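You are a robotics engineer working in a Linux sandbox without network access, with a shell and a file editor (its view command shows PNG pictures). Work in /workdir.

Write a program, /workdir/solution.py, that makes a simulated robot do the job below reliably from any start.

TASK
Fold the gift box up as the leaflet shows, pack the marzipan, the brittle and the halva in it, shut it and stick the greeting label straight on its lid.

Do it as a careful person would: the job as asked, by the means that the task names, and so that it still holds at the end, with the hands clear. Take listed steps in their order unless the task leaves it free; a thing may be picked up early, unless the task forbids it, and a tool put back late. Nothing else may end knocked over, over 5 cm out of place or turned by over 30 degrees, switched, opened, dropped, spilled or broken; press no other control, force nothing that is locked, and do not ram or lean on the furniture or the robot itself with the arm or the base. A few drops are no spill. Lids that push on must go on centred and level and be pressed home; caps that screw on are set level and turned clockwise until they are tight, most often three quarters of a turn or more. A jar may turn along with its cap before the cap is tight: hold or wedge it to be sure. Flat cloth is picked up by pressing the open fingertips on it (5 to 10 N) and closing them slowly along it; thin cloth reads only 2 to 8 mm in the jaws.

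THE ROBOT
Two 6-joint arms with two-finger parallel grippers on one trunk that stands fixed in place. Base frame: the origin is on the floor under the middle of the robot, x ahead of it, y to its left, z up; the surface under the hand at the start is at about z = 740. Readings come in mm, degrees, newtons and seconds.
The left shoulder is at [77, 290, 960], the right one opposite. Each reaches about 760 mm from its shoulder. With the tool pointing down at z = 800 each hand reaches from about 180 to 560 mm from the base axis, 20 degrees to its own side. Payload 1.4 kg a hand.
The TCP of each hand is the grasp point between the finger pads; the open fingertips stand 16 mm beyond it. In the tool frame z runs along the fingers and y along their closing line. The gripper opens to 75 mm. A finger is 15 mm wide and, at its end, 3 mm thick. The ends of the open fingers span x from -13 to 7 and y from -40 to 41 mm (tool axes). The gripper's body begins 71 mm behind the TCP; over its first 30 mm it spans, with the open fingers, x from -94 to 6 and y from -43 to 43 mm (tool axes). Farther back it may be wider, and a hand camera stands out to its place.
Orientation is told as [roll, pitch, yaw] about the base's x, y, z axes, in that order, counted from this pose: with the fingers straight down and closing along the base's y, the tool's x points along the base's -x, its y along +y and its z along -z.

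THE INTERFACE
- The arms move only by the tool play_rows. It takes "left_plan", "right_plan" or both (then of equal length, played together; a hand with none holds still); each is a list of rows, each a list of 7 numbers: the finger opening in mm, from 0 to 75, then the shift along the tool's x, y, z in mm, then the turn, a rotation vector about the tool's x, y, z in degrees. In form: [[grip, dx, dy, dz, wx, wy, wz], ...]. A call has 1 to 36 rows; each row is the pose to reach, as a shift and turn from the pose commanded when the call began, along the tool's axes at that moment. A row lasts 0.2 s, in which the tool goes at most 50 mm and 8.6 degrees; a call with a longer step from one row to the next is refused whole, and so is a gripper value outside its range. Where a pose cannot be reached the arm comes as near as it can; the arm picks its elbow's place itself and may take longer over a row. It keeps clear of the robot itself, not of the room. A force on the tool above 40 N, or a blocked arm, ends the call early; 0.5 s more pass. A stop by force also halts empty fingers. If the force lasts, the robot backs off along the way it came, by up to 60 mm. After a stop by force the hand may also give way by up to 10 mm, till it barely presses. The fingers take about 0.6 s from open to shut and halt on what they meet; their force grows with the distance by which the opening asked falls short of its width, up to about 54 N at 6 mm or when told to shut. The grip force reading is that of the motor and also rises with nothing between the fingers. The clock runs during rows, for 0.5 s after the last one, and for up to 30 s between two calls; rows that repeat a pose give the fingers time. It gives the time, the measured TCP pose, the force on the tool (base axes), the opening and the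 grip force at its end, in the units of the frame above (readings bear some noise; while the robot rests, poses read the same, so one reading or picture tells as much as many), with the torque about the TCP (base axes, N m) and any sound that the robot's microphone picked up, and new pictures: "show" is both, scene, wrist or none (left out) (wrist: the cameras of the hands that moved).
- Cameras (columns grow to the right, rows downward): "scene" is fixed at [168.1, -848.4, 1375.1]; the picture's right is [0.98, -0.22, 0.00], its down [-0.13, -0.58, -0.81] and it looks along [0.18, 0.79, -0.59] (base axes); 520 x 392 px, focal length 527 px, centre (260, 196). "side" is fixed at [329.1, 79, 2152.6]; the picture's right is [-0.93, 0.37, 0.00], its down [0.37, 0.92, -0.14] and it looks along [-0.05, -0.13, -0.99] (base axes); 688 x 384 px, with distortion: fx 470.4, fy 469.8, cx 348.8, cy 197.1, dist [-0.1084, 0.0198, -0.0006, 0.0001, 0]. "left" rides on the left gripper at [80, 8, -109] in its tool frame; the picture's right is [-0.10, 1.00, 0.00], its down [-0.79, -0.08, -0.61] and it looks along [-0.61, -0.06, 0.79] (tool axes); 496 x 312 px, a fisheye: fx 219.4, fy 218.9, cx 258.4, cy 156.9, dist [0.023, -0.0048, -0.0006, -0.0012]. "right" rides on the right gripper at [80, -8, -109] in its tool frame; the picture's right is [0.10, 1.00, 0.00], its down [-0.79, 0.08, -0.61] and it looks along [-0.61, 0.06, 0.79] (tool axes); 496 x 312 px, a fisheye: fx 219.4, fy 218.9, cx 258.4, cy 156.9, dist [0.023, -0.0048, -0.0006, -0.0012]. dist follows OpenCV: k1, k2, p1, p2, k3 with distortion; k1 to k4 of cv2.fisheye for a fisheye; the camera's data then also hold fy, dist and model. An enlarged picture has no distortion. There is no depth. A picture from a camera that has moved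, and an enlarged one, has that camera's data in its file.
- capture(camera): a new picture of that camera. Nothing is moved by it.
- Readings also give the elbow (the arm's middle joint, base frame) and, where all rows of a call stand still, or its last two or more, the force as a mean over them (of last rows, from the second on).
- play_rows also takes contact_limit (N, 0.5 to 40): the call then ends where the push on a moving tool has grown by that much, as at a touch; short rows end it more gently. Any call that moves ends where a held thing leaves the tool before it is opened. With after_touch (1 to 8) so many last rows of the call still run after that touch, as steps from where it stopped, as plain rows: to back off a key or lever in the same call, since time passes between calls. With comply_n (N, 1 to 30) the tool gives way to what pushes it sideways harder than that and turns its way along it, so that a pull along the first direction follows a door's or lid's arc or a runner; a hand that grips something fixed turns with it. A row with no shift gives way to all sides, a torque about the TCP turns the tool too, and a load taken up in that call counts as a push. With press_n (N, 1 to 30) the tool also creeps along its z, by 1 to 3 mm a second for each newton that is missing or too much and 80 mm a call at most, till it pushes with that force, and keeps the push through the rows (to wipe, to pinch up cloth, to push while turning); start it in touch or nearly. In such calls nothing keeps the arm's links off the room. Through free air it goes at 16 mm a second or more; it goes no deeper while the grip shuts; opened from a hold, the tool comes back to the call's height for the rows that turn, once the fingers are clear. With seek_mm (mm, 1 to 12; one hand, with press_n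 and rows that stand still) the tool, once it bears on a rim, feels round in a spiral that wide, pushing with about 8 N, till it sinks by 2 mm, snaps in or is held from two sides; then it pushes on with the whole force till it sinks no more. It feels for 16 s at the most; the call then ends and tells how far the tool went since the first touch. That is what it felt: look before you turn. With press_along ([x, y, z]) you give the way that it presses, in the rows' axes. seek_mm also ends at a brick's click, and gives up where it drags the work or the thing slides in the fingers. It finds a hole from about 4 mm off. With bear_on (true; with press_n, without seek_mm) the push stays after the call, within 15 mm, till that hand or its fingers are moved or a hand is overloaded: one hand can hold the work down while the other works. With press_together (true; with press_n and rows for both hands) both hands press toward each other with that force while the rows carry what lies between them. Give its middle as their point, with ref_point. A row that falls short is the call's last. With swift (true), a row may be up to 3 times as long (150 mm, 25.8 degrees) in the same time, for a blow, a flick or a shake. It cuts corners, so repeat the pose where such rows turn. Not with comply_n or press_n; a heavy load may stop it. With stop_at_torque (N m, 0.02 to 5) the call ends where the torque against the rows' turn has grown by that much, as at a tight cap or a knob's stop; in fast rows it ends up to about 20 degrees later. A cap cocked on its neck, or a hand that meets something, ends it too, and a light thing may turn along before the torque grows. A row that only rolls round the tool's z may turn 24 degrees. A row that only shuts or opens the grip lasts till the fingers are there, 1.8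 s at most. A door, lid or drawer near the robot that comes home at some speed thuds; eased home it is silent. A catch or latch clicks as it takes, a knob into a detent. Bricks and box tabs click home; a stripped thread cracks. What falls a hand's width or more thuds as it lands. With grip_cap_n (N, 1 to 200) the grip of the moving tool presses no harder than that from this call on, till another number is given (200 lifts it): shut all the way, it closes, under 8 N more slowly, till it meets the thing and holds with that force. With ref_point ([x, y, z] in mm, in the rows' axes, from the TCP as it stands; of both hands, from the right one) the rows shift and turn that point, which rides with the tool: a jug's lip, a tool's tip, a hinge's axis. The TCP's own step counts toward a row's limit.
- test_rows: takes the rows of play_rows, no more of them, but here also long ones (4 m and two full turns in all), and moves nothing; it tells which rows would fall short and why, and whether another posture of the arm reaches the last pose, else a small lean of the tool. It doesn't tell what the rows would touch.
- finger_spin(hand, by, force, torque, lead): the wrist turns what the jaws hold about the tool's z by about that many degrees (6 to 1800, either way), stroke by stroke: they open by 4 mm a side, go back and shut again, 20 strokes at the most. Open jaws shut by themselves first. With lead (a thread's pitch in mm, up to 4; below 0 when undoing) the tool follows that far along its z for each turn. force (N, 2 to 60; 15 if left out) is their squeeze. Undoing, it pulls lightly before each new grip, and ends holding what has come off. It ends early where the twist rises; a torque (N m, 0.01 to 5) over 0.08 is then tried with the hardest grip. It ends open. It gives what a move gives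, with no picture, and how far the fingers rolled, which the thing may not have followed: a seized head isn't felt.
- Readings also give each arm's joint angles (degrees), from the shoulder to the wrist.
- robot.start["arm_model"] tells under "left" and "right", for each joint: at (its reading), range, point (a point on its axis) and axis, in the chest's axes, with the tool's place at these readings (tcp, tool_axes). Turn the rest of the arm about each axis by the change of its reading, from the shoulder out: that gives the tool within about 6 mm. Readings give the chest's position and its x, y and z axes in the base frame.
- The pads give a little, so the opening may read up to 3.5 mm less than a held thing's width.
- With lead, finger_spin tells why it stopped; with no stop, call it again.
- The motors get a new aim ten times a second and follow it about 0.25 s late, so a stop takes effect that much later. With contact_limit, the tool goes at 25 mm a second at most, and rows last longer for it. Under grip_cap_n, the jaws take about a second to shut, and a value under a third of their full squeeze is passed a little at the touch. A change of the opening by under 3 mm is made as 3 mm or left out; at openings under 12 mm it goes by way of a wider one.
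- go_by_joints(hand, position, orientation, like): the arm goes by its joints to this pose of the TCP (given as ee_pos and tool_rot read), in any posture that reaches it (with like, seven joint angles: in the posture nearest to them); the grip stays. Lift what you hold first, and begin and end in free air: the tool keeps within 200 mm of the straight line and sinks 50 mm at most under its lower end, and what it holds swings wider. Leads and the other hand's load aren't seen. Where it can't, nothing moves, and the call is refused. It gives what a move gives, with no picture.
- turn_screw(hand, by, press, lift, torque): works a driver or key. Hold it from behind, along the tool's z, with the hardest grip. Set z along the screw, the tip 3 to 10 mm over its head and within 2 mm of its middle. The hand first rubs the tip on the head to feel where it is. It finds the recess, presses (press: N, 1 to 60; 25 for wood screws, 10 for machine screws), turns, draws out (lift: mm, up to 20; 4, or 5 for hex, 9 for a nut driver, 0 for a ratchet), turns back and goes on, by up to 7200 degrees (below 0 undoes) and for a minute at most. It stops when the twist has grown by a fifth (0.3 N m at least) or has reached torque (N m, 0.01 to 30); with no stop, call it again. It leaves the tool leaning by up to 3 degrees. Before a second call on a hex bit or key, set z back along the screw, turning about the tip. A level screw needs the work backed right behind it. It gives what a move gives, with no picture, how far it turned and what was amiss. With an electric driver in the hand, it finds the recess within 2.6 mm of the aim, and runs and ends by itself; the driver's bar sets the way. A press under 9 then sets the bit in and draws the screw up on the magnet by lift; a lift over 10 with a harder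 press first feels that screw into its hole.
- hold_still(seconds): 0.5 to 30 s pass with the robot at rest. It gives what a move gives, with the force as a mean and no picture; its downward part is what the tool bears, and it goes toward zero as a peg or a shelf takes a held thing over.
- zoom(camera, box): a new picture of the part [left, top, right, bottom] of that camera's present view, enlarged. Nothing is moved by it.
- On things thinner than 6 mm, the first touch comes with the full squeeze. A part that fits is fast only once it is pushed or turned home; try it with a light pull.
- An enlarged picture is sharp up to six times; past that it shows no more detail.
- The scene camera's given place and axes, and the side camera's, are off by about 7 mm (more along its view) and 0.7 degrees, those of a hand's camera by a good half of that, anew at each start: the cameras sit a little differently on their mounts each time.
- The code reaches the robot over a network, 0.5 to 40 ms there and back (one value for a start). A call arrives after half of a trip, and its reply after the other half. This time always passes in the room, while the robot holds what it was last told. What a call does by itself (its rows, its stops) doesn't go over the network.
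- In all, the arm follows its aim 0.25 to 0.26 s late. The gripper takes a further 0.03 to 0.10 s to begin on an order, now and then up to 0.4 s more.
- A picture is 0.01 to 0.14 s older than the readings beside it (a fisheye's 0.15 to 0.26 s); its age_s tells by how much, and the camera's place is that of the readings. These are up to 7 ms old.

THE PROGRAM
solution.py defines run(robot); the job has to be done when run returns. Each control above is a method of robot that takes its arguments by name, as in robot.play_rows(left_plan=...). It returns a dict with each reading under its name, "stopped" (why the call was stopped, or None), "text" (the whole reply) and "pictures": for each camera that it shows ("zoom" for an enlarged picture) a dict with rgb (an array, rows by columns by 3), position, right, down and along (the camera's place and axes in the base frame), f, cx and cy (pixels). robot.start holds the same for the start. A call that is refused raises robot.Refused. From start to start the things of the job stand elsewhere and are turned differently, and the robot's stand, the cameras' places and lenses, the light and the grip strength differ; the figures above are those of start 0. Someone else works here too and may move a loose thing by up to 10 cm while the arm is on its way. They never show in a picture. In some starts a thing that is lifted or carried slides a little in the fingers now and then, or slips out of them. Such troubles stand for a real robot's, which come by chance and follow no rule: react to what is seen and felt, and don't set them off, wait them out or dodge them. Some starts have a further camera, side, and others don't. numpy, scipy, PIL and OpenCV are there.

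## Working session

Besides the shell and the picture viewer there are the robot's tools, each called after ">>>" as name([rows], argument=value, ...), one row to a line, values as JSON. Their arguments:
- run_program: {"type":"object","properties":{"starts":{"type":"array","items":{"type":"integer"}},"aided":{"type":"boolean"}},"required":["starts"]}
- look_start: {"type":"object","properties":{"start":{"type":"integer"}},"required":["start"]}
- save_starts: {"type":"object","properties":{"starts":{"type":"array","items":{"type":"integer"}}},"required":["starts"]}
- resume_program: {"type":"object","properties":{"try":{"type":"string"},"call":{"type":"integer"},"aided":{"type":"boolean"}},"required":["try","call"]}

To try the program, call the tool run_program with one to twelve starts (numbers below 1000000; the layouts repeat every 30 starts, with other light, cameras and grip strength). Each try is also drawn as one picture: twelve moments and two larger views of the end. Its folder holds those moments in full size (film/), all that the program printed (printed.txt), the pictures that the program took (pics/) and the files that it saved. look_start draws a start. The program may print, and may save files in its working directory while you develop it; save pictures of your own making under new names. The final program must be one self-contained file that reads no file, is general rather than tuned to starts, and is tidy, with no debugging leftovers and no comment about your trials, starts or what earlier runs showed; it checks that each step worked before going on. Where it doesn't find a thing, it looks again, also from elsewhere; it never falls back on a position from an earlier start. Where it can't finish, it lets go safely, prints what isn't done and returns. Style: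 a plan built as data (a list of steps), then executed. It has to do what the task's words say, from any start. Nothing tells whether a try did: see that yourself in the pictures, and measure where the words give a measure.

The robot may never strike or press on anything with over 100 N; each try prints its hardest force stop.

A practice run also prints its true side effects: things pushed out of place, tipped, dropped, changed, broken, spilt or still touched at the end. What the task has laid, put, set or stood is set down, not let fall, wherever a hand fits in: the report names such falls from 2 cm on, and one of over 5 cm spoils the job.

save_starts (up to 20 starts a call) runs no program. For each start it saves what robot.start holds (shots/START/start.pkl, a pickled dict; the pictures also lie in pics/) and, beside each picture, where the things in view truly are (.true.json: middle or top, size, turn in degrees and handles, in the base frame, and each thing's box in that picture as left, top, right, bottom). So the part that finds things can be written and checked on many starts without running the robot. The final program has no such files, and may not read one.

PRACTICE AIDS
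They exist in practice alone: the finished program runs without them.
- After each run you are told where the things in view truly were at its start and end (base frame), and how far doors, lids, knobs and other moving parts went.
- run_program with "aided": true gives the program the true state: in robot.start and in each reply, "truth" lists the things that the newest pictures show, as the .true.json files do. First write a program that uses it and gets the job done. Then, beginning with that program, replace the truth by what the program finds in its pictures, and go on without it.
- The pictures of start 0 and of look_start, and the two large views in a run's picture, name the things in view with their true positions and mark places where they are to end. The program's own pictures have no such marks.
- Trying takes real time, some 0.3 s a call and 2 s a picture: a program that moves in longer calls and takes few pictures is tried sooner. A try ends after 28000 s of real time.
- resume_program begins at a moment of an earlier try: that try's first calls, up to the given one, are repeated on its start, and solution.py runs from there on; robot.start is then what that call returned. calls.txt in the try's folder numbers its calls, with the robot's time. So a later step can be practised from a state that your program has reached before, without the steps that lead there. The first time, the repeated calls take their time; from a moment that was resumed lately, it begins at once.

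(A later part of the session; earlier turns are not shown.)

```bash
cd /workdir/dev; for f in base boxm vis kin mot trk; do echo "#### $f"; cat $f.py; done
```

```text
#### base
import numpy as np, cv2, re, time, pickle, json
from functools import lru_cache, partial
from itertools import product
from scipy.spatial.transform import Rotation as Rot
R0=np.diag([-1.,1.,-1.])
def rpy2R(r): return Rot.from_euler('xyz',r,degrees=True).as_matrix()@R0
def R2rpy(R): return Rot.from_matrix(R@R0.T).as_euler('xyz',degrees=True)
def rv(v): return Rot.from_rotvec(np.asarray(v,float),degrees=True).as_matrix()
def logR(R): return Rot.from_matrix(R).as_rotvec(degrees=True)
def T_(R,p):
    T=np.eye(4); T[:3,:3]=R; T[:3,3]=p; return T
def inv(T): return T_(T[:3,:3].T,-T[:3,:3].T@T[:3,3])
def Rx(a): return rv([a,0,0])
def Ry(a): return rv([0,a,0])
def Rz(a): return rv([0,0,a])
def interp(A,B,s):
    return T_(A[:3,:3]@rv(s*logR(A[:3,:3].T@B[:3,:3])),A[:3,3]*(1-s)+B[:3,3]*s)
def pose(r,h): return T_(rpy2R(r[h+'_tool_rot']),r[h+'_ee_pos'])
def camT(p): return T_(np.stack([p['right'],p['down'],p['along']],1),p['position'])
def project(p,P,T=None):
    if T is None: T=camT(p)
    Q=(np.asarray(P,float)-T[:3,3])@T[:3,:3]
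    f=p['f']; fy=p.get('fy',f)
    if p.get('model')=='fisheye':
        r=np.hypot(Q[...,0],Q[...,1])+1e-9; th=np.minimum(np.arctan2(r,Q[...,2]),1.5); k=p['dist']
        d=th*(1+k[0]*th**2+k[1]*th**4+k[2]*th**6+k[3]*th**8)/r
        x,y=Q[...,0]*d,Q[...,1]*d
    else:
        x,y=Q[...,0]/Q[...,2],Q[...,1]/Q[...,2]
        if 'dist' in p:
            k=p['dist']; r2=x*x+y*y; d=1+k[0]*r2+k[1]*r2**2+k[4]*r2**3
            x,y=x*d+2*k[2]*x*y+k[3]*(r2+2*x*x),y*d+k[2]*(r2+2*y*y)+2*k[3]*x*y
    return np.stack([f*x+p['cx'],fy*y+p['cy']],-1)
def loadpic(fn):
    p=json.load(open(fn.replace('.png','.json')))
    p={k:(np.array(v) if isinstance(v,list) else v) for k,v in p.items()}
    p['rgb']=cv2.imread(fn)[:,:,::-1].copy(); return p
np.set_printoptions(precision=1,suppress=True,linewidth=200)
#### boxm
# ---- the blank, flat, in the box frame: x to the lid, y to the left, z up from the card's middle plane
HALF_T=1.4
XW,XL,XT=61.6,124.6,244.3
YW,YTOP,YIN,YEDGE,YEAR,YWING=98.35,161.3,168.0,228.3,95.0,87.1
def mir(pts,sx=1,sy=1):
    p=np.array(pts,float)*[sx,sy]
    return p if sx*sy>0 else p[::-1]
def sym(pts):
    p=np.array(pts,float); return np.vstack([p,(p*[1,-1])[::-1]])
EAR=[(64.5,95),(121.7,95),(119.4,127),(105.8,151.8),(68.5,151.8),(64.5,148)]
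WING=[(126.5,87.1),(237.2,87.1),(218.3,140.6),(178.3,140.6),(161.3,131.4),(146.3,119.7),(138.3,111.8),(132,103),(128,95)]
PANELS={}
def add(name,parent,piv,axis,poly):
    poly=np.array(poly,float)
    if np.sum(poly[:,0]*np.roll(poly[:,1],-1)-poly[:,1]*np.roll(poly[:,0],-1))<0: poly=poly[::-1]
    PANELS[name]=dict(parent=parent,piv=np.r_[piv,0.],axis=np.r_[axis,0.],poly=poly)
add('base',None,(0,0),(1,0),sym([(-XW,YW),(XW,YW)]))
add('front','base',(-XW,0),(0,1),sym([(-XW,YEAR),(-124,YEAR),(-124,10),(-117,7),(-114,2)]))
add('back','base',(XW,0),(0,-1),sym([(XW,YEAR),(XL,YEAR)]))
add('lid','back',(XL,0),(0,-1),sym([(XL,YWING),(XT,YWING)]))
add('tuck','lid',(XT,0),(0,-1),sym([(XT,82.5),(283,82.3),(291.5,78.6),(297.2,71.4),(300.6,62)]))
for s,n in ((1,'L'),(-1,'R')):
    add('outer'+n,'base',(0,s*YW),(s,0),mir([(-62.5,YW),(62.5,YW),(62.5,YTOP),(-62.5,YTOP)],1,s))
    add('top'+n,'outer'+n,(0,s*YTOP),(s,0),mir([(-58,YTOP),(58,YTOP),(58,YIN),(-58,YIN)],1,s))
    add('inner'+n,'top'+n,(0,s*YIN),(s,0),mir([(-58,YIN),(58,YIN),(55.3,228.3),(-55.3,228.3)],1,s))
    add('earF'+n,'front',(0,s*YEAR),(s,0),mir(EAR,-1,s))
    add('earB'+n,'back',(0,s*YEAR),(s,0),mir(EAR,1,s))
    add('wing'+n,'lid',(0,s*YWING),(s,0),mir(WING,1,s))
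def frames(ang):
    F={}
    for n,p in PANELS.items():
        if p['parent'] is None: F[n]=np.eye(4); continue
        R=rv(p['axis']*ang.get(n,0.))
        F[n]=F[p['parent']]@T_(R,p['piv']-R@p['piv'])
    return F
def tf(T,P): return np.asarray(P,float)@T[:3,:3].T+T[:3,3]
def flat_outline(step=4.):
    pts,nrm=[],[]
    polys=[p['poly'].astype(np.float32) for p in PANELS.values()]
    for poly in polys:
        for a,b in zip(poly,np.roll(poly,-1,0)):
            L=np.linalg.norm(b-a)
            if L<6: continue
            d=(b-a)/L; n=np.array([d[1],-d[0]])
            for s in np.linspace(2.5,L-2.5,max(1,int(L/step))):
                q=a+d*s
                if abs(q[1])>227 and 19<abs(q[0])<45: continue
                if all(cv2.pointPolygonTest(o,tuple(float(v) for v in q+n*k),False)<0 for o in polys for k in (1,7)):
                    pts.append(q); nrm.append(n)
    z=np.zeros((len(pts),1))
    return np.hstack([pts,z]),np.hstack([nrm,z])
def sample(img,u):
    u=(u-.5).astype(np.float32)
    return cv2.remap(img,u[...,0],u[...,1],cv2.INTER_LINEAR,borderMode=cv2.BORDER_CONSTANT,borderValue=np.nan)
def delta(x): return T_(rv(x[3:6]),x[:3])
def draw_box(img,p,B,ang,C=None,scale=1,col=(255,0,255)):
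    F=frames(ang)
    for n,q in PANELS.items():
        poly=q['poly']; pts=np.vstack([np.linspace(a,b,6) for a,b in zip(poly,np.roll(poly,-1,0))])
        u=project(p,tf(B@F[n],np.c_[pts,np.full(len(pts),HALF_T)]),C)*scale-.5
        cv2.polylines(img,[(u*16).astype(np.int32)],True,col,1,cv2.LINE_AA,4)
    return img
#### vis
def robust_fit(res,x,scale,steps=4,prior=None,eps=1e-2):
    """Gauss-Newton with Cauchy weights; prior: 1/sigma for each unknown"""
    x=np.array(x,float); P=np.zeros(len(x)) if prior is None else np.asarray(prior,float)**2
    for _ in range(steps):
        r=res(x); J=np.stack([(res(x+eps*e)-r)/eps for e in np.eye(len(x))],1)
        d=np.zeros(len(x))
        for _ in range(5):
            w=1/(1+((r+J@d)/scale)**2)/scale**2
            A=J.T@(J*w[:,None])+np.diag(P+1e-9); d=-np.linalg.solve(A,J.T@(w*r)+P*x)
        x=x+d
    return x,res(x),A
def peak(d,s):
    k=np.clip(np.argmax(d,1),1,d.shape[1]-2); a,b,c=np.take_along_axis(d,k[:,None]+[-1,0,1],1).T
    return s[k]+(s[1]-s[0])*np.clip(.5*(a-c)/np.minimum(a-2*b+c,-1e-6),-1,1),b
FINGER_BACK=[(6,3.3,11),(6,4.2,6),(6,5.3,0),(6,6.35,-6),(6,7.6,-12),(6,9.95,-18),(6,12.45,-24),(6,15,-30)]
FINGER_PAD=[(-9.7,.4,12),(-14.3,.4,7),(-19.8,.4,0),(-23.9,.4,-7),(-28.2,.4,-14)]
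FINGER_END=[(6,1.5,14.8)]
def finger_edges(gap):
    P=np.array(FINGER_BACK+FINGER_PAD+FINGER_END)+[0,gap/2,0]; D=np.array([(0,1,0)]*8+[(0,-1,0)]*5+[(0,0,1.)])
    return np.vstack([P,P*[1,-1,1]]),np.vstack([D,D*[1,-1,1]])
def fit_mount(pics,X,gap):
    p=pics[0]; img=cv2.GaussianBlur(np.mean([q['rgb'][...,1] for q in pics],0).astype(np.float32),(0,0),.6); P,D=finger_edges(gap)
    def fit(m):
        for reach in (14,8,5,4,3,3,2.5,2.5):
            u=project(p,P,X@delta(m)); n=project(p,P+D,X@delta(m))-u; n/=np.linalg.norm(n,axis=1)[:,None]
            s=np.arange(-reach-1,reach+1.1,.5); pr=sample(img,u[:,None]+s[None,:,None]*n[:,None])
            if reach>4: pr=np.log(pr+20)
            shift,step=peak(pr[:,4:]-pr[:,:-4],s[2:-2]); t=u+shift[:,None]*n
            m,r,A=robust_fit(lambda m:((project(p,P,X@delta(m))-t)*n).sum(1),m,max(.4,reach/5),2,1/MOUNT_SPREAD)
        return (np.sqrt(np.maximum(step,0))/(1+r**2)).sum(),m,A
    return max((fit(np.array([0,y,z,0,0,0.])) for y,z in product((-3,0,3),(-9,0,9))),key=lambda f:f[0])[1:]
MOUNT_SPREAD=np.array([2.5,2.5,4.5,.3,.3,.3])
#### kin
JOINTS=(0,1,3,4,5,6)
class Kin:
    def __init__(s,m,chest=960.):
        s.at=np.array(m['at'])[list(JOINTS)]; s.rng=np.array(m['range'])[list(JOINTS)]
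        s.pt=np.array(m['point'])[list(JOINTS)]+[0,0,chest]; s.ax=np.array(m['axis'])[list(JOINTS)]
        s.ax/=np.linalg.norm(s.ax,axis=1)[:,None]
        u,_,v=np.linalg.svd(np.array(m['tool_axes']).T)
        s.T0=T_(u@v,np.array(m['tcp'])+[0,0,chest])
    def chain(s,q):
        T=np.eye(4); pts=[]; axs=[]
        for p,a,d in zip(s.pt,s.ax,np.radians(q-s.at)):
            pts.append(T[:3,:3]@p+T[:3,3]); axs.append(T[:3,:3]@a)
            R=cv2.Rodrigues(a*d)[0]; T=T@T_(R,p-R@p)
        return T@s.T0,np.array(pts),np.array(axs)
    def fk(s,q): return s.chain(q)[0]
    def jac(s,q):
        T,p,a=s.chain(q)
        return T,np.vstack([np.radians(np.cross(a,T[:3,3]-p)).T,a.T])
    def ik(s,G,q,n=30,spare=0):
        """The joints for a pose, and what is missed (mm, degrees). At the end of its reach the tool tilts rather than falls short."""
        q=np.array(q,float); w=np.array([1,1,1,.6,.6,.6]); low,high=s.rng[:,0]+spare*np.array([1,1,6,1,1,1]),s.rng[:,1]-spare
        for _ in range(n):
            T,J=s.jac(q); e=np.r_[G[:3,3]-T[:3,3],np.degrees(cv2.Rodrigues(G[:3,:3]@T[:3,:3].T)[0][:,0])]; J=J*w[:,None]
            for _ in range(3):
                d=np.linalg.solve(J.T@J+.02*np.eye(6),J.T@(e*w)); stuck=((q<=low)&(d<0))|((q>=high)&(d>0))
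                if not stuck.any(): break
                J[:,stuck]=0
            q=np.clip(q+d*min(1,12/max(1e-9,np.abs(d).max())),low,high)
            if np.abs(d).max()<.005: break
        return q,np.linalg.norm(e[:3])+np.linalg.norm(e[3:])/4
def joints(r,h): return np.array(r[h+'_joint angles'])[list(JOINTS)]
#### mot
H=('left','right')
DEAD=np.array([.34,1.2,.93,.74,.72,.62])
LASH=np.array([.18,.08,.05,.08,.08,.16])
STIFF=np.radians([75,70,70,10,10,10.])
FLEX=np.array([0,.02,.01,.6,.38,.3])
TIP=np.array([1.,0,16]); PALM=np.array([6.,0,-66])
def grav(K,q):
    T,p,a=K.chain(q)
    tau=np.zeros(6)
    for c,m,l in (((p[1]+p[2])/2,1.5,2),((p[2]+p[3])/2,1.,3),(p[4],.8,5),(tf(T,[-40,0,-110]),1.,6)):
        tau[:l]+=np.sum(a[:l]*np.cross((c-p[:l])/1000,[0,0,-9.8*m]),1)
    return tau
# The hand as balls (tool frame: middle and radius), for keeping it clear of the robot's crossbeam and shoulders.
BALLS=np.array([(x,side*y,z,r) for x,y,z,r in ((88,6,-122,30),(-6,45,-52,37),(-78,34,-59,46),(2,39,3,25),(-47,0,-189,54)) for side in (1,-1)])
def body_room(T):
    x,y,z=tf(T,BALLS[:,:3]).T; y=np.abs(y)
    def beyond(*d): return np.linalg.norm(np.maximum(d,0),axis=0)+np.minimum(np.max(d,0),0)
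    return (np.minimum(beyond(x-149,np.abs(z-827)-24,y-418),beyond(np.hypot(x-36,y-290)-57,z-990))-BALLS[:,3]).min()
def shun_body(T,room=6):
    """The pose tilted about the fingertips, by 20 degrees at most, till it is clear of the robot."""
    for _ in range(20):
        if body_room(T)>room: break
        slope=np.array([body_room(at(tf(T,TIP),rv(e)@T[:3,:3]))-body_room(T) for e in np.eye(3)])
        T=at(tf(T,TIP),rv(slope/(np.linalg.norm(slope)+1e-6))@T[:3,:3])
    return T
class Arm:
    bearing=TIP
    def __init__(s,h,r,model):
        s.h=h; s.K=Kin(model); s.off=np.zeros(6); s.mount=np.zeros(6); s.dead=DEAD.copy()
        s.q=joints(r,h); s.read(r); s.qc=s.q.copy(); s.cmd=s.K.fk(s.q); s.grip=min(75,r[h+'_finger_gap']); s.load=np.zeros(6); s.goal=s.pose(); s.F=np.zeros(3); s.lost=False
    def read(s,r):
        s.q=s.K.ik(pose(r,s.h),joints(r,s.h))[0]; s.gap=r[s.h+'_finger_gap']
    def lag(s): return np.clip((s.qc-s.load-s.q)/(.7*s.dead),-1,1)
    def bend(s,q,lag): return s.off+FLEX*grav(s.K,q)-LASH*lag
    def pose(s): return s.K.fk(s.q+s.bend(s.q,s.lag()))
    def camera(s,p): return s.pose()@inv(s.K.fk(s.q))@camT(p)@delta(s.mount)
    def rows(s,way):
        out=[]; q=s.q.copy(); lag=s.lag()
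        for T,g,F in way:
            qt,err=s.K.ik(T,q+s.off,spare=3.5)
            if err>3 and T is way[-1][0]: print('unreachable',s.h,T[:3,3],R2rpy(T[:3,:3]),qt,err)
            if err>12: raise Trouble('the %s hand cannot reach its work'%s.h)
            qn=qt-s.bend(qt,0)
            lag=np.clip(lag+(qn+LASH*lag-q)/.15,-1,1)
            q=qn+LASH*lag
            _,p,a=s.K.chain(q)
            load=np.sum(a*np.cross((tf(T,s.bearing)-p)/1000,F),1)/STIFF
            qc=np.clip(q+lag*s.dead+load,s.K.rng[:,0]+.3,s.K.rng[:,1]-.3)
            out.append((shun_body(s.K.fk(qc)),g,qc,load))
        return out
def apart(A,B):
    """The distance and the angle between two poses."""
    return np.array([np.linalg.norm(A[:3,3]-B[:3,3]),np.linalg.norm(logR(A[:3,:3].T@B[:3,:3]))])
def as_row(start,T,grip):
    D=inv(start)@T
    return [float(x) for x in (np.clip(grip,0,75),*D[:3,3],*logR(D[:3,:3]))]
SHORTFALL=' hand out of reach, approached as far as the arm can'
class Bot:
    """Moves the arms along ways of (pose, opening, force), and keeps track of what they were last told."""
    def __init__(s,robot):
        s.robot=robot; s.r=robot.start; s.heard=[]; s.carrying={}
        s.arm={h:Arm(h,s.r,s.r['arm_model'][h]) for h in H}
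    def take(s,r):
        s.r=r; s.heard+=re.findall(r'\w+',str(r.get('heard','')))
        for a in s.arm.values(): a.read(r)
        return r
    def resync(s,h):
        """After a stop the commanded pose is known only roughly. This sets it anew; the hand must be in free air."""
        a=s.arm[h]; pose={'position':a.cmd[:3,3].tolist(),'orientation':R2rpy(a.cmd[:3,:3]).tolist()}
        s.take(s.robot.go_by_joints(hand=h,like=s.r[h+'_joint angles'],**pose)); a.lost=False
    def play(s,ways,patience=5,**kw):
        n=max(len(v) for v in ways.values()); ways={h:v+[v[-1]]*(n-len(v)) for h,v in ways.items()}
        rows={h:s.arm[h].rows(v) for h,v in ways.items()}; fine={h:[(s.arm[h].cmd,)] for h in ways}; source=[0]
        for i in range(n):
            m=int(np.ceil(max(1e-3,*(max(apart(fine[h][-1][0],rows[h][i][0])/[49,8.4]) for h in ways)))); source+=[i]*m
            for h in ways: fine[h]+=[(interp(fine[h][-1][0],rows[h][i][0],(k+1)/m),)+rows[h][i][1:] for k in range(m)]
        for k in range(1,len(source),36):
            r=s.take(s.robot.play_rows(**{h+'_plan':[as_row(s.arm[h].cmd,T,g) for T,g,_,_ in v[k:k+36]] for h,v in fine.items()},**kw))
            hitch=r['stopped'] or ' '.join(r.get(h+SHORTFALL,'') for h in ways).strip()
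            ended=re.search(r'row (\d+)',hitch); row=min(len(source)-1,k+(int(ended[1])-1 if ended else 35))
            for h,v in fine.items():
                a=s.arm[h]; a.cmd,a.grip,a.qc,a.load=v[row]; a.goal=ways[h][source[row]][0]
                short=re.search(r'short by (\S+) mm and (\S+) deg',r.get(h+SHORTFALL,''))
                if short:
                    part=np.array(short.groups(),float)@[1,3]/(apart(a.cmd,v[row-1][0])@[1,3]+.1)
                    a.cmd=interp(a.cmd,v[row-1][0],min(1,part)); a.lost=True
            if not hitch: continue
            print('   HITCH',hitch[:90],*[ints(s.arm[h].goal[:3,3]) for h in ways],*[f'F{ints(r[h+"_wrist_force"])}' for h in H])
            if r['stopped']:
                kept={h:[(a.goal,a.grip,a.F)] for h,a in s.arm.items()}
                s.halted()
                if patience and ('left the tool' in hitch and not s.carrying or not any(h+' hand' in hitch for h in ways)):
                    return s.play({**kept,**{h:v[source[row]:] for h,v in ways.items()}},patience-1,**kw)
            elif patience:
                rest=[i for i in range(source[row],n) if any(apart(v[i][0],v[source[row]][0])@[1,3]>4 or v[i][1]!=s.arm[h].grip for h,v in ways.items())]
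                return s.play({h:v[rest[0]:] for h,v in ways.items()},patience-1,**kw) if rest else r
            for a in s.arm.values(): a.goal=a.pose(); a.F=np.zeros(3); a.lost=True
            raise Trouble(hitch)
        return s.r
    def move(s,mm=20,deg=5,hold=0,kw={},**tg):
        """each target: pose or (pose, grip[, force])"""
        legs={}
        for h,Ts in tg.items():
            if not isinstance(Ts,list): Ts=[Ts]
            a=s.arm[h]; A=a.goal; g0=a.grip; F0=a.F; v=[]
            for T in Ts:
                T=T if isinstance(T,tuple) else (T,)
                B=T[0]; g1=T[1] if len(T)>1 and T[1] is not None else g0; F1=np.array(T[2],float) if len(T)>2 else np.zeros(3)
                n=int(max(1,np.ceil(np.linalg.norm(A[:3,3]-B[:3,3])/mm),np.ceil(np.linalg.norm(logR(A[:3,:3].T@B[:3,:3]))/deg),np.ceil(np.linalg.norm(F1-F0)/3)))
                v+=[(interp(A,B,t),g0+(g1-g0)*t,F0+(F1-F0)*t) for t in np.arange(1,n+1)/n]
                A,g0,F0=B,g1,F1
            legs[h]=v+[v[-1]]*hold; a.F=F0
        return s.play(legs,**kw)
    def halted(s):
        for a in s.arm.values(): a.qc=a.q.copy(); a.cmd=a.K.fk(a.q); a.load=np.zeros(6)
    def err(s,h):
        a=s.arm[h]; return tf(a.pose(),TIP)-tf(a.goal,TIP)
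def at(p,R,pt=TIP): return T_(R,np.asarray(p,float)-R@np.asarray(pt,float))
#### trk
NAMES=list(PANELS)
HULL={n:cv2.convexHull(p['poly'].astype(np.float32),clockwise=False)[:,0].astype(float) for n,p in PANELS.items()}
def half_planes(poly):
    d=np.roll(poly,-1,0)-poly; n=np.c_[d[:,1],-d[:,0]]/np.linalg.norm(d,axis=1)[:,None]
    return n,(n*poly).sum(1)
SIDES={n:half_planes(p) for n,p in HULL.items()}
def outside(name,P):
    n,c=SIDES[name]; return (P[...,:2]@n.T-c).max(-1)
def rims(step=3.):
    rows=[]
    for k,(name,p) in enumerate(PANELS.items()):
        for a,b in zip(p['poly'],np.roll(p['poly'],-1,0)):
            L=np.linalg.norm(b-a)
            if L<6: continue
            d=(b-a)/L; n=np.array([d[1],-d[0]])
            for t in np.linspace(2.5,L-2.5,max(1,int(L/step))):
                q=a+d*t
                if abs(q[1])>227 and 19<abs(q[0])<45: continue
                joint=[max(k,j) for j,o in enumerate(NAMES) if (PANELS[o]['parent']==name or p['parent']==o) and outside(o,q+n)<0]
                rows.append([*q,0,*n,0,k,joint[0] if joint else -1])
    rows=np.array(rows); return rows[:,:3],rows[:,3:6],rows[:,6].astype(int),rows[:,7].astype(int)
RIM,RIM_OUT,RIM_PANEL,RIM_HINGE=rims()
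OUTLINES=[np.vstack([np.linspace([*a,0],[*b,0],int(np.linalg.norm(b-a)/25)+1,False) for a,b in zip(p['poly'],np.roll(p['poly'],-1,0))]) for p in PANELS.values()]
def stack(B,ang):
    F=frames(ang); return B@np.array([F[n] for n in NAMES])
def carry(F,P,k): return np.einsum('nij,nj->ni',F[k,:3,:3],P)+F[k,:3,3]
def first_hit(F,eye,P,own):
    """how far along each ray from the eye through P (1 at P) it first meets a panel other than its own"""
    best=np.full(len(P),np.inf)
    for k,name in enumerate(NAMES):
        o=(eye-F[k,:3,3])@F[k,:3,:3]; d=(P-eye)@F[k,:3,:3]
        t=(np.sign(o[2])*HALF_T-o[2])/np.where(np.abs(d[:,2])<1e-9,1e-9,d[:,2])
        best=np.where((t>0)&(t<best)&(own!=k)&(outside(name,o+t[:,None]*d)<0),t,best)
    return best
def corners(a,b): return np.array(np.meshgrid(*zip(a,b))).reshape(3,-1).T.astype(float)
def hand_parts(gap):
    plate=np.array([(6,0,16),(-5,0,16),(6,3.5,16),(6,8,-12),(-35,0,-15),(6,24,-50),(-55,0,-30),(6,0,-66)])
    root=np.array([(6,0,-30),(-55,0,-30),(-94,0,-43),(-94,0,-66),(6,24,-66),(6,24,-50),(-94,8,-66)])
    fingers=[(part+[0,gap/2,0])*[1,s,1] for part in (plate,root) for s in (1,-1)]
    return fingers+[corners((-94,-43,-90),(6,43,-66)),corners((-76,-32,-260),(-12,32,-90)),corners((76,-20,-135),(104,20,-107))]
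def hand_mask(p,C,hands):
    mask=np.zeros(p['rgb'].shape[:2],np.uint8)
    for T,gap,own in hands:
        for part in hand_parts(gap)[:5 if own else 7]:
            P=tf(T,np.vstack([part,(part[:,None]+part[None]).reshape(-1,3)/2])); d=P-C[:3,3]
            P=P[d@C[:3,2]>.1*np.linalg.norm(d,axis=1)]
            if len(P)>2:
                hull=cv2.convexHull(project(p,P,C).astype(np.int32)); cv2.fillConvexPoly(mask,hull,1); cv2.polylines(mask,[hull],True,1,7 if own else 17)
    return mask
class View:
    """A picture, prepared for finding the card in it. error: spread of the camera's place about pivot (mm, degrees)."""
    def __init__(s,p,C,hands=(),pivot=None,error=(4,1.2)):
        s.p,s.C,s.eye=p,C,C[:3,3]
        s.pivot=T_(np.eye(3),s.eye if pivot is None else pivot); s.error=np.repeat(error,3).astype(float)
        a=s.smooth=cv2.GaussianBlur(p["rgb"].astype(np.float32),(0,0),.8)
        s.green=np.log((a[...,1]+6)/(a[...,0]+6)); s.diff=a[...,1]-a[...,0]; s.light=np.log(a[...,1]+10)
        rows,cols=np.indices(a.shape[:2])
        s.free=1.-hand_mask(p,C,hands).astype(np.float32)
        s.grey=cv2.erode(hand_mask(p,C,[hand for hand in hands if hand[2]]),np.ones((15,15)))>0
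        if p.get('model')=='fisheye': s.free[np.hypot(cols-p['cx'],rows-p['cy'])>236]=0
        s.evidence=cv2.resize(np.clip(s.green/.2,-1,1)*s.free,None,fx=.5,fy=.5,interpolation=cv2.INTER_AREA)
    def px(s,P): return project(s.p,P,s.C)
    def shift(s,x): return s.pivot@delta(x)@inv(s.pivot)
    def edges(s,F,ang):
        """The rim points that should show: place on the panel, panel, pixel, outward normal, and whether card lies beyond."""
        fold=np.array([ang.get(n,0.) for n in NAMES]+[0])[RIM_HINGE]
        use=(RIM_HINGE<0)|(fold>30)
        k,N,fold,cut=RIM_PANEL[use],RIM_OUT[use],fold[use],RIM_HINGE[use]<0
        above=np.einsum('nj,nj->n',s.eye-F[k,:3,3],F[k,:3,2]); side=np.sign(above)
        L=RIM[use]+side[:,None]*[0,0,HALF_T]-N*(np.where(side>0,1.1,-.5)*HALF_T*np.tan(np.radians(np.minimum(fold,140))/2))[:,None]
        P=carry(F,L,k); u=s.px(P); far=np.linalg.norm(P-s.eye,axis=1)
        t=s.px(carry(F,L+np.cross([0,0,1],N),k))-u; n=np.c_[t[:,1],-t[:,0]]/(np.linalg.norm(t,axis=1)[:,None]+1e-9)
        scale=((s.px(carry(F,L+N,k))-u)*n).sum(1); n*=np.sign(scale)[:,None]; scale=np.abs(scale)
        band=((s.px(carry(F,L-side[:,None]*[0,0,2*HALF_T],k))-u)*n).sum(1)
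        ok=(scale>.12)&(np.abs(above)>.12*far)&((P-s.eye)@s.C[:3,2]>.2*far)&(sample(s.free,u[:,None])[:,0]>.99)&((1-first_hit(F,s.eye,P,k))*far<2.5)
        beyond=first_hit(F,s.eye,carry(F,L+N*(3/np.maximum(scale,.3))[:,None],k),k)
        card=np.isfinite(beyond)&~(cut&(band>1.2))
        ok&=~(card&cut&((beyond-1)*far<6))
        return L[ok],k[ok],u[ok],n[ok],card[ok]
    def response(s,u,n,card,reach):
        """How much each place along the normals looks like the card's edge."""
        t=np.arange(-reach-2,reach+2.1,.5); pts=u[:,None]+t[None,:,None]*n[:,None]
        g,l,free,d=(sample(m,pts) for m in (s.green,s.light,s.free,s.diff))
        colour=np.clip((g[:,:-8]-.08)/.1,0,1)*np.clip((g[:,:-8]-np.minimum(g[:,6:-2],g[:,8:])-.06)/.12,0,1)
        colour*=np.clip((d[:,2:-6]-d[:,6:-2])/np.maximum(d[:,:-8],3),0,None)
        shade=np.clip((np.minimum(g[:,:-8],g[:,8:])-.08)/.1,0,1)*np.abs(l[:,2:-6]-l[:,6:-2])*2.5
        return t[4:-4],np.nan_to_num(np.where(card[:,None],np.maximum(colour,shade),colour)*free[:,:-8]*free[:,8:])
    def score(s,F,ang,reach=2):
        """Rim points that lie on an edge count for the model, the others against it."""
        L,k,u,n,card=s.edges(F,ang)
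        if len(u)==0: return 0.
        t,r=s.response(u,n,card,reach)
        return float(((np.minimum(r/.4,1)*np.exp(-.5*(t/reach)**2)).max(1)-np.where(card,.2,.4)).sum())
    def cover(s,F):
        """How much green the model covers in the picture, less what else it covers."""
        mask=np.zeros(s.evidence.shape,np.uint8)
        for panel,outline in zip(F,OUTLINES): cv2.fillPoly(mask,[(s.px(tf(panel,outline))*4).astype(np.int32)],1,cv2.LINE_8,3)
        return float(s.evidence[mask>0].sum())
def planar(x,y,yaw,z=0.): return T_(Rz(yaw),[x,y,z])
def side_angles(outer,angle,fold):
    """The three hinges of a side flap, with its outer wall at an angle and the rest folded over by 0 to 90."""
    top=np.interp(fold,(0,65,90),(0,25,90))
    return {outer:angle,'top'+outer[-1]:top,'inner'+outer[-1]:2*fold-top}
class Fit:
    """The box's pose and hinge angles, and for each view the shift by which that camera sees it displaced."""
    def __init__(s,views,B,ang):
        s.views,s.B,s.ang=views,B,dict(ang); s.shifts=[np.eye(4)]*len(views); s.errors=np.zeros((len(views),6))
        s.count=0; s.share=0.
    def score(s): return sum(v.score(E@stack(s.B,s.ang),s.ang) for v,E in zip(s.views,s.shifts))
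    def scan(s,name,low,high):
        """Tries a hinge over its range and keeps the angle that the pictures bear out best."""
        tries=[{name:a} for a in np.arange(low,high+1,3.)]
        if name.startswith('outer'): tries=[side_angles(name,a,fold) for a in np.arange(low,high+1,6.) for fold in (0,4,8,12,17,23,30,42,54,66,78,90)]
        def merit(tried):
            F=stack(s.B,s.ang|tried)
            if carry(F,RIM,RIM_PANEL)[:,2].min()<s.B[2,3]-15: return -1e6-abs(tried[name]-s.ang[name])
            return sum(v.score(E@F,s.ang|tried,3)+.1*v.cover(E@F) for v,E in zip(s.views,s.shifts))-.06*abs(tried[name]-s.ang[name])
        s.ang.update(max(tries,key=merit))
    def refine(s,spread,moved=(10,10,3),reaches=(14,8,5,3,2.5)):
        """Moves the model onto the edges in view. spread: how far off each hinge may be; moved: likewise the box."""
        free=list(spread); m=3+6*len(s.views); B,ang=s.B,s.ang
        x=np.r_[np.zeros(3),s.errors.ravel(),np.zeros(len(free))]
        prior=1/np.concatenate([moved,*[v.error for v in s.views],[spread[n] for n in free]])
        def state(x): return B@planar(*x[:3]),{**ang,**{n:ang.get(n,0.)+d for n,d in zip(free,x[m:])}},[v.shift(e) for v,e in zip(s.views,x[3:m].reshape(-1,6))]
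        for reach in reaches:
            s.B,s.ang,s.shifts=state(x); F=stack(s.B,s.ang); found=[]; tally=[]
            for v,E in zip(s.views,s.shifts):
                L,k,u,n,card=v.edges(E@F,s.ang); off=top=np.zeros(0)
                if len(u):
                    t,r=v.response(u,n,card,reach); off,top=peak(r*np.exp(-.5*(t/reach)**2),t)
                ok=top>.12; found.append((L[ok],k[ok],(u+off[:,None]*n)[ok],n[ok],np.where(card,.6,1)[ok]))
                tally.append(np.c_[k,card,ok&(np.abs(off)<1.3)])
            if sum(len(f[0]) for f in found)<20: return s
            def misses(x):
                B,ang,shifts=state(x); F=stack(B,ang)
                return np.concatenate([((v.px(carry(E@F,L,k))-goal)*n).sum(1)*w for v,E,(L,k,goal,n,w) in zip(s.views,shifts,found)])
            x,_,_=robust_fit(misses,x,max(.6,reach/4),2,prior*2)
        s.B,s.ang,s.shifts=state(x); s.errors=x[3:m].reshape(-1,6); k,card,good=np.vstack(tally).T
        s.count=int(good.sum()); s.share=good[card==0].sum()/max(1,(card==0).sum())
        return s
    def sound(s): return s.count>60 and s.share>(.52 if s.count>200 else .62)
def inner_points(step=22.):
    P,k=[],[]
    for j,name in enumerate(NAMES):
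        low,high=HULL[name].min(0)+7,HULL[name].max(0)-7
        grid=np.array([(x,y,0) for x in np.linspace(low[0],high[0],int((high[0]-low[0])/step)+2) for y in np.linspace(low[1],high[1],int(max(0,high[1]-low[1])/step)+2)])
        grid=grid[outside(name,grid)<-5]; P.append(grid); k+=[j]*len(grid)
    return np.vstack(P),np.array(k)
INNER,INNER_PANEL=inner_points()
def search(views,B,ang,shift,turn,keep=4):
    """The poses within shift (mm) and turn (degrees) of B at which the model covers the most green, best first."""
    F=stack(np.eye(4),ang); cut=np.flatnonzero(RIM_HINGE<0)[::5]
    inner=carry(F,INNER,INNER_PANEL); ring=carry(F,RIM[cut]+16*RIM_OUT[cut],RIM_PANEL[cut])
    steps=np.arange(-shift,shift+1,12.); grid=np.array([(x,y,0) for x in steps for y in steps]); turns=np.arange(-turn,turn+1,5.)
    total=np.zeros((len(turns),len(grid)))
    for v in views:
        clear=ring[np.isinf(first_hit(F,tf(inv(B),v.eye),ring,-1))]; P=np.vstack([inner,clear])
        weight=np.r_[np.ones(len(inner)),-.7*np.ones(len(clear))]; evidence=cv2.blur(np.clip(v.green/.2,-1,1)*v.free,(5,5))
        for j,a in enumerate(turns):
            W=tf(B@planar(0,0,a),P)+grid[:,None]; ahead=(W-v.eye)@v.C[:3,2]>10
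            total[j]+=(np.nan_to_num(sample(evidence,v.px(W)))*ahead)@weight
    out=[]
    for _ in range(keep):
        j,i=np.unravel_index(np.argmax(total),total.shape); out.append(planar(*grid[i,:2],0)@B@planar(0,0,turns[j]))
        total[np.ix_(np.abs(turns-turns[j])<8,np.linalg.norm(grid-grid[i],axis=1)<20)]=-np.inf
    return out
```

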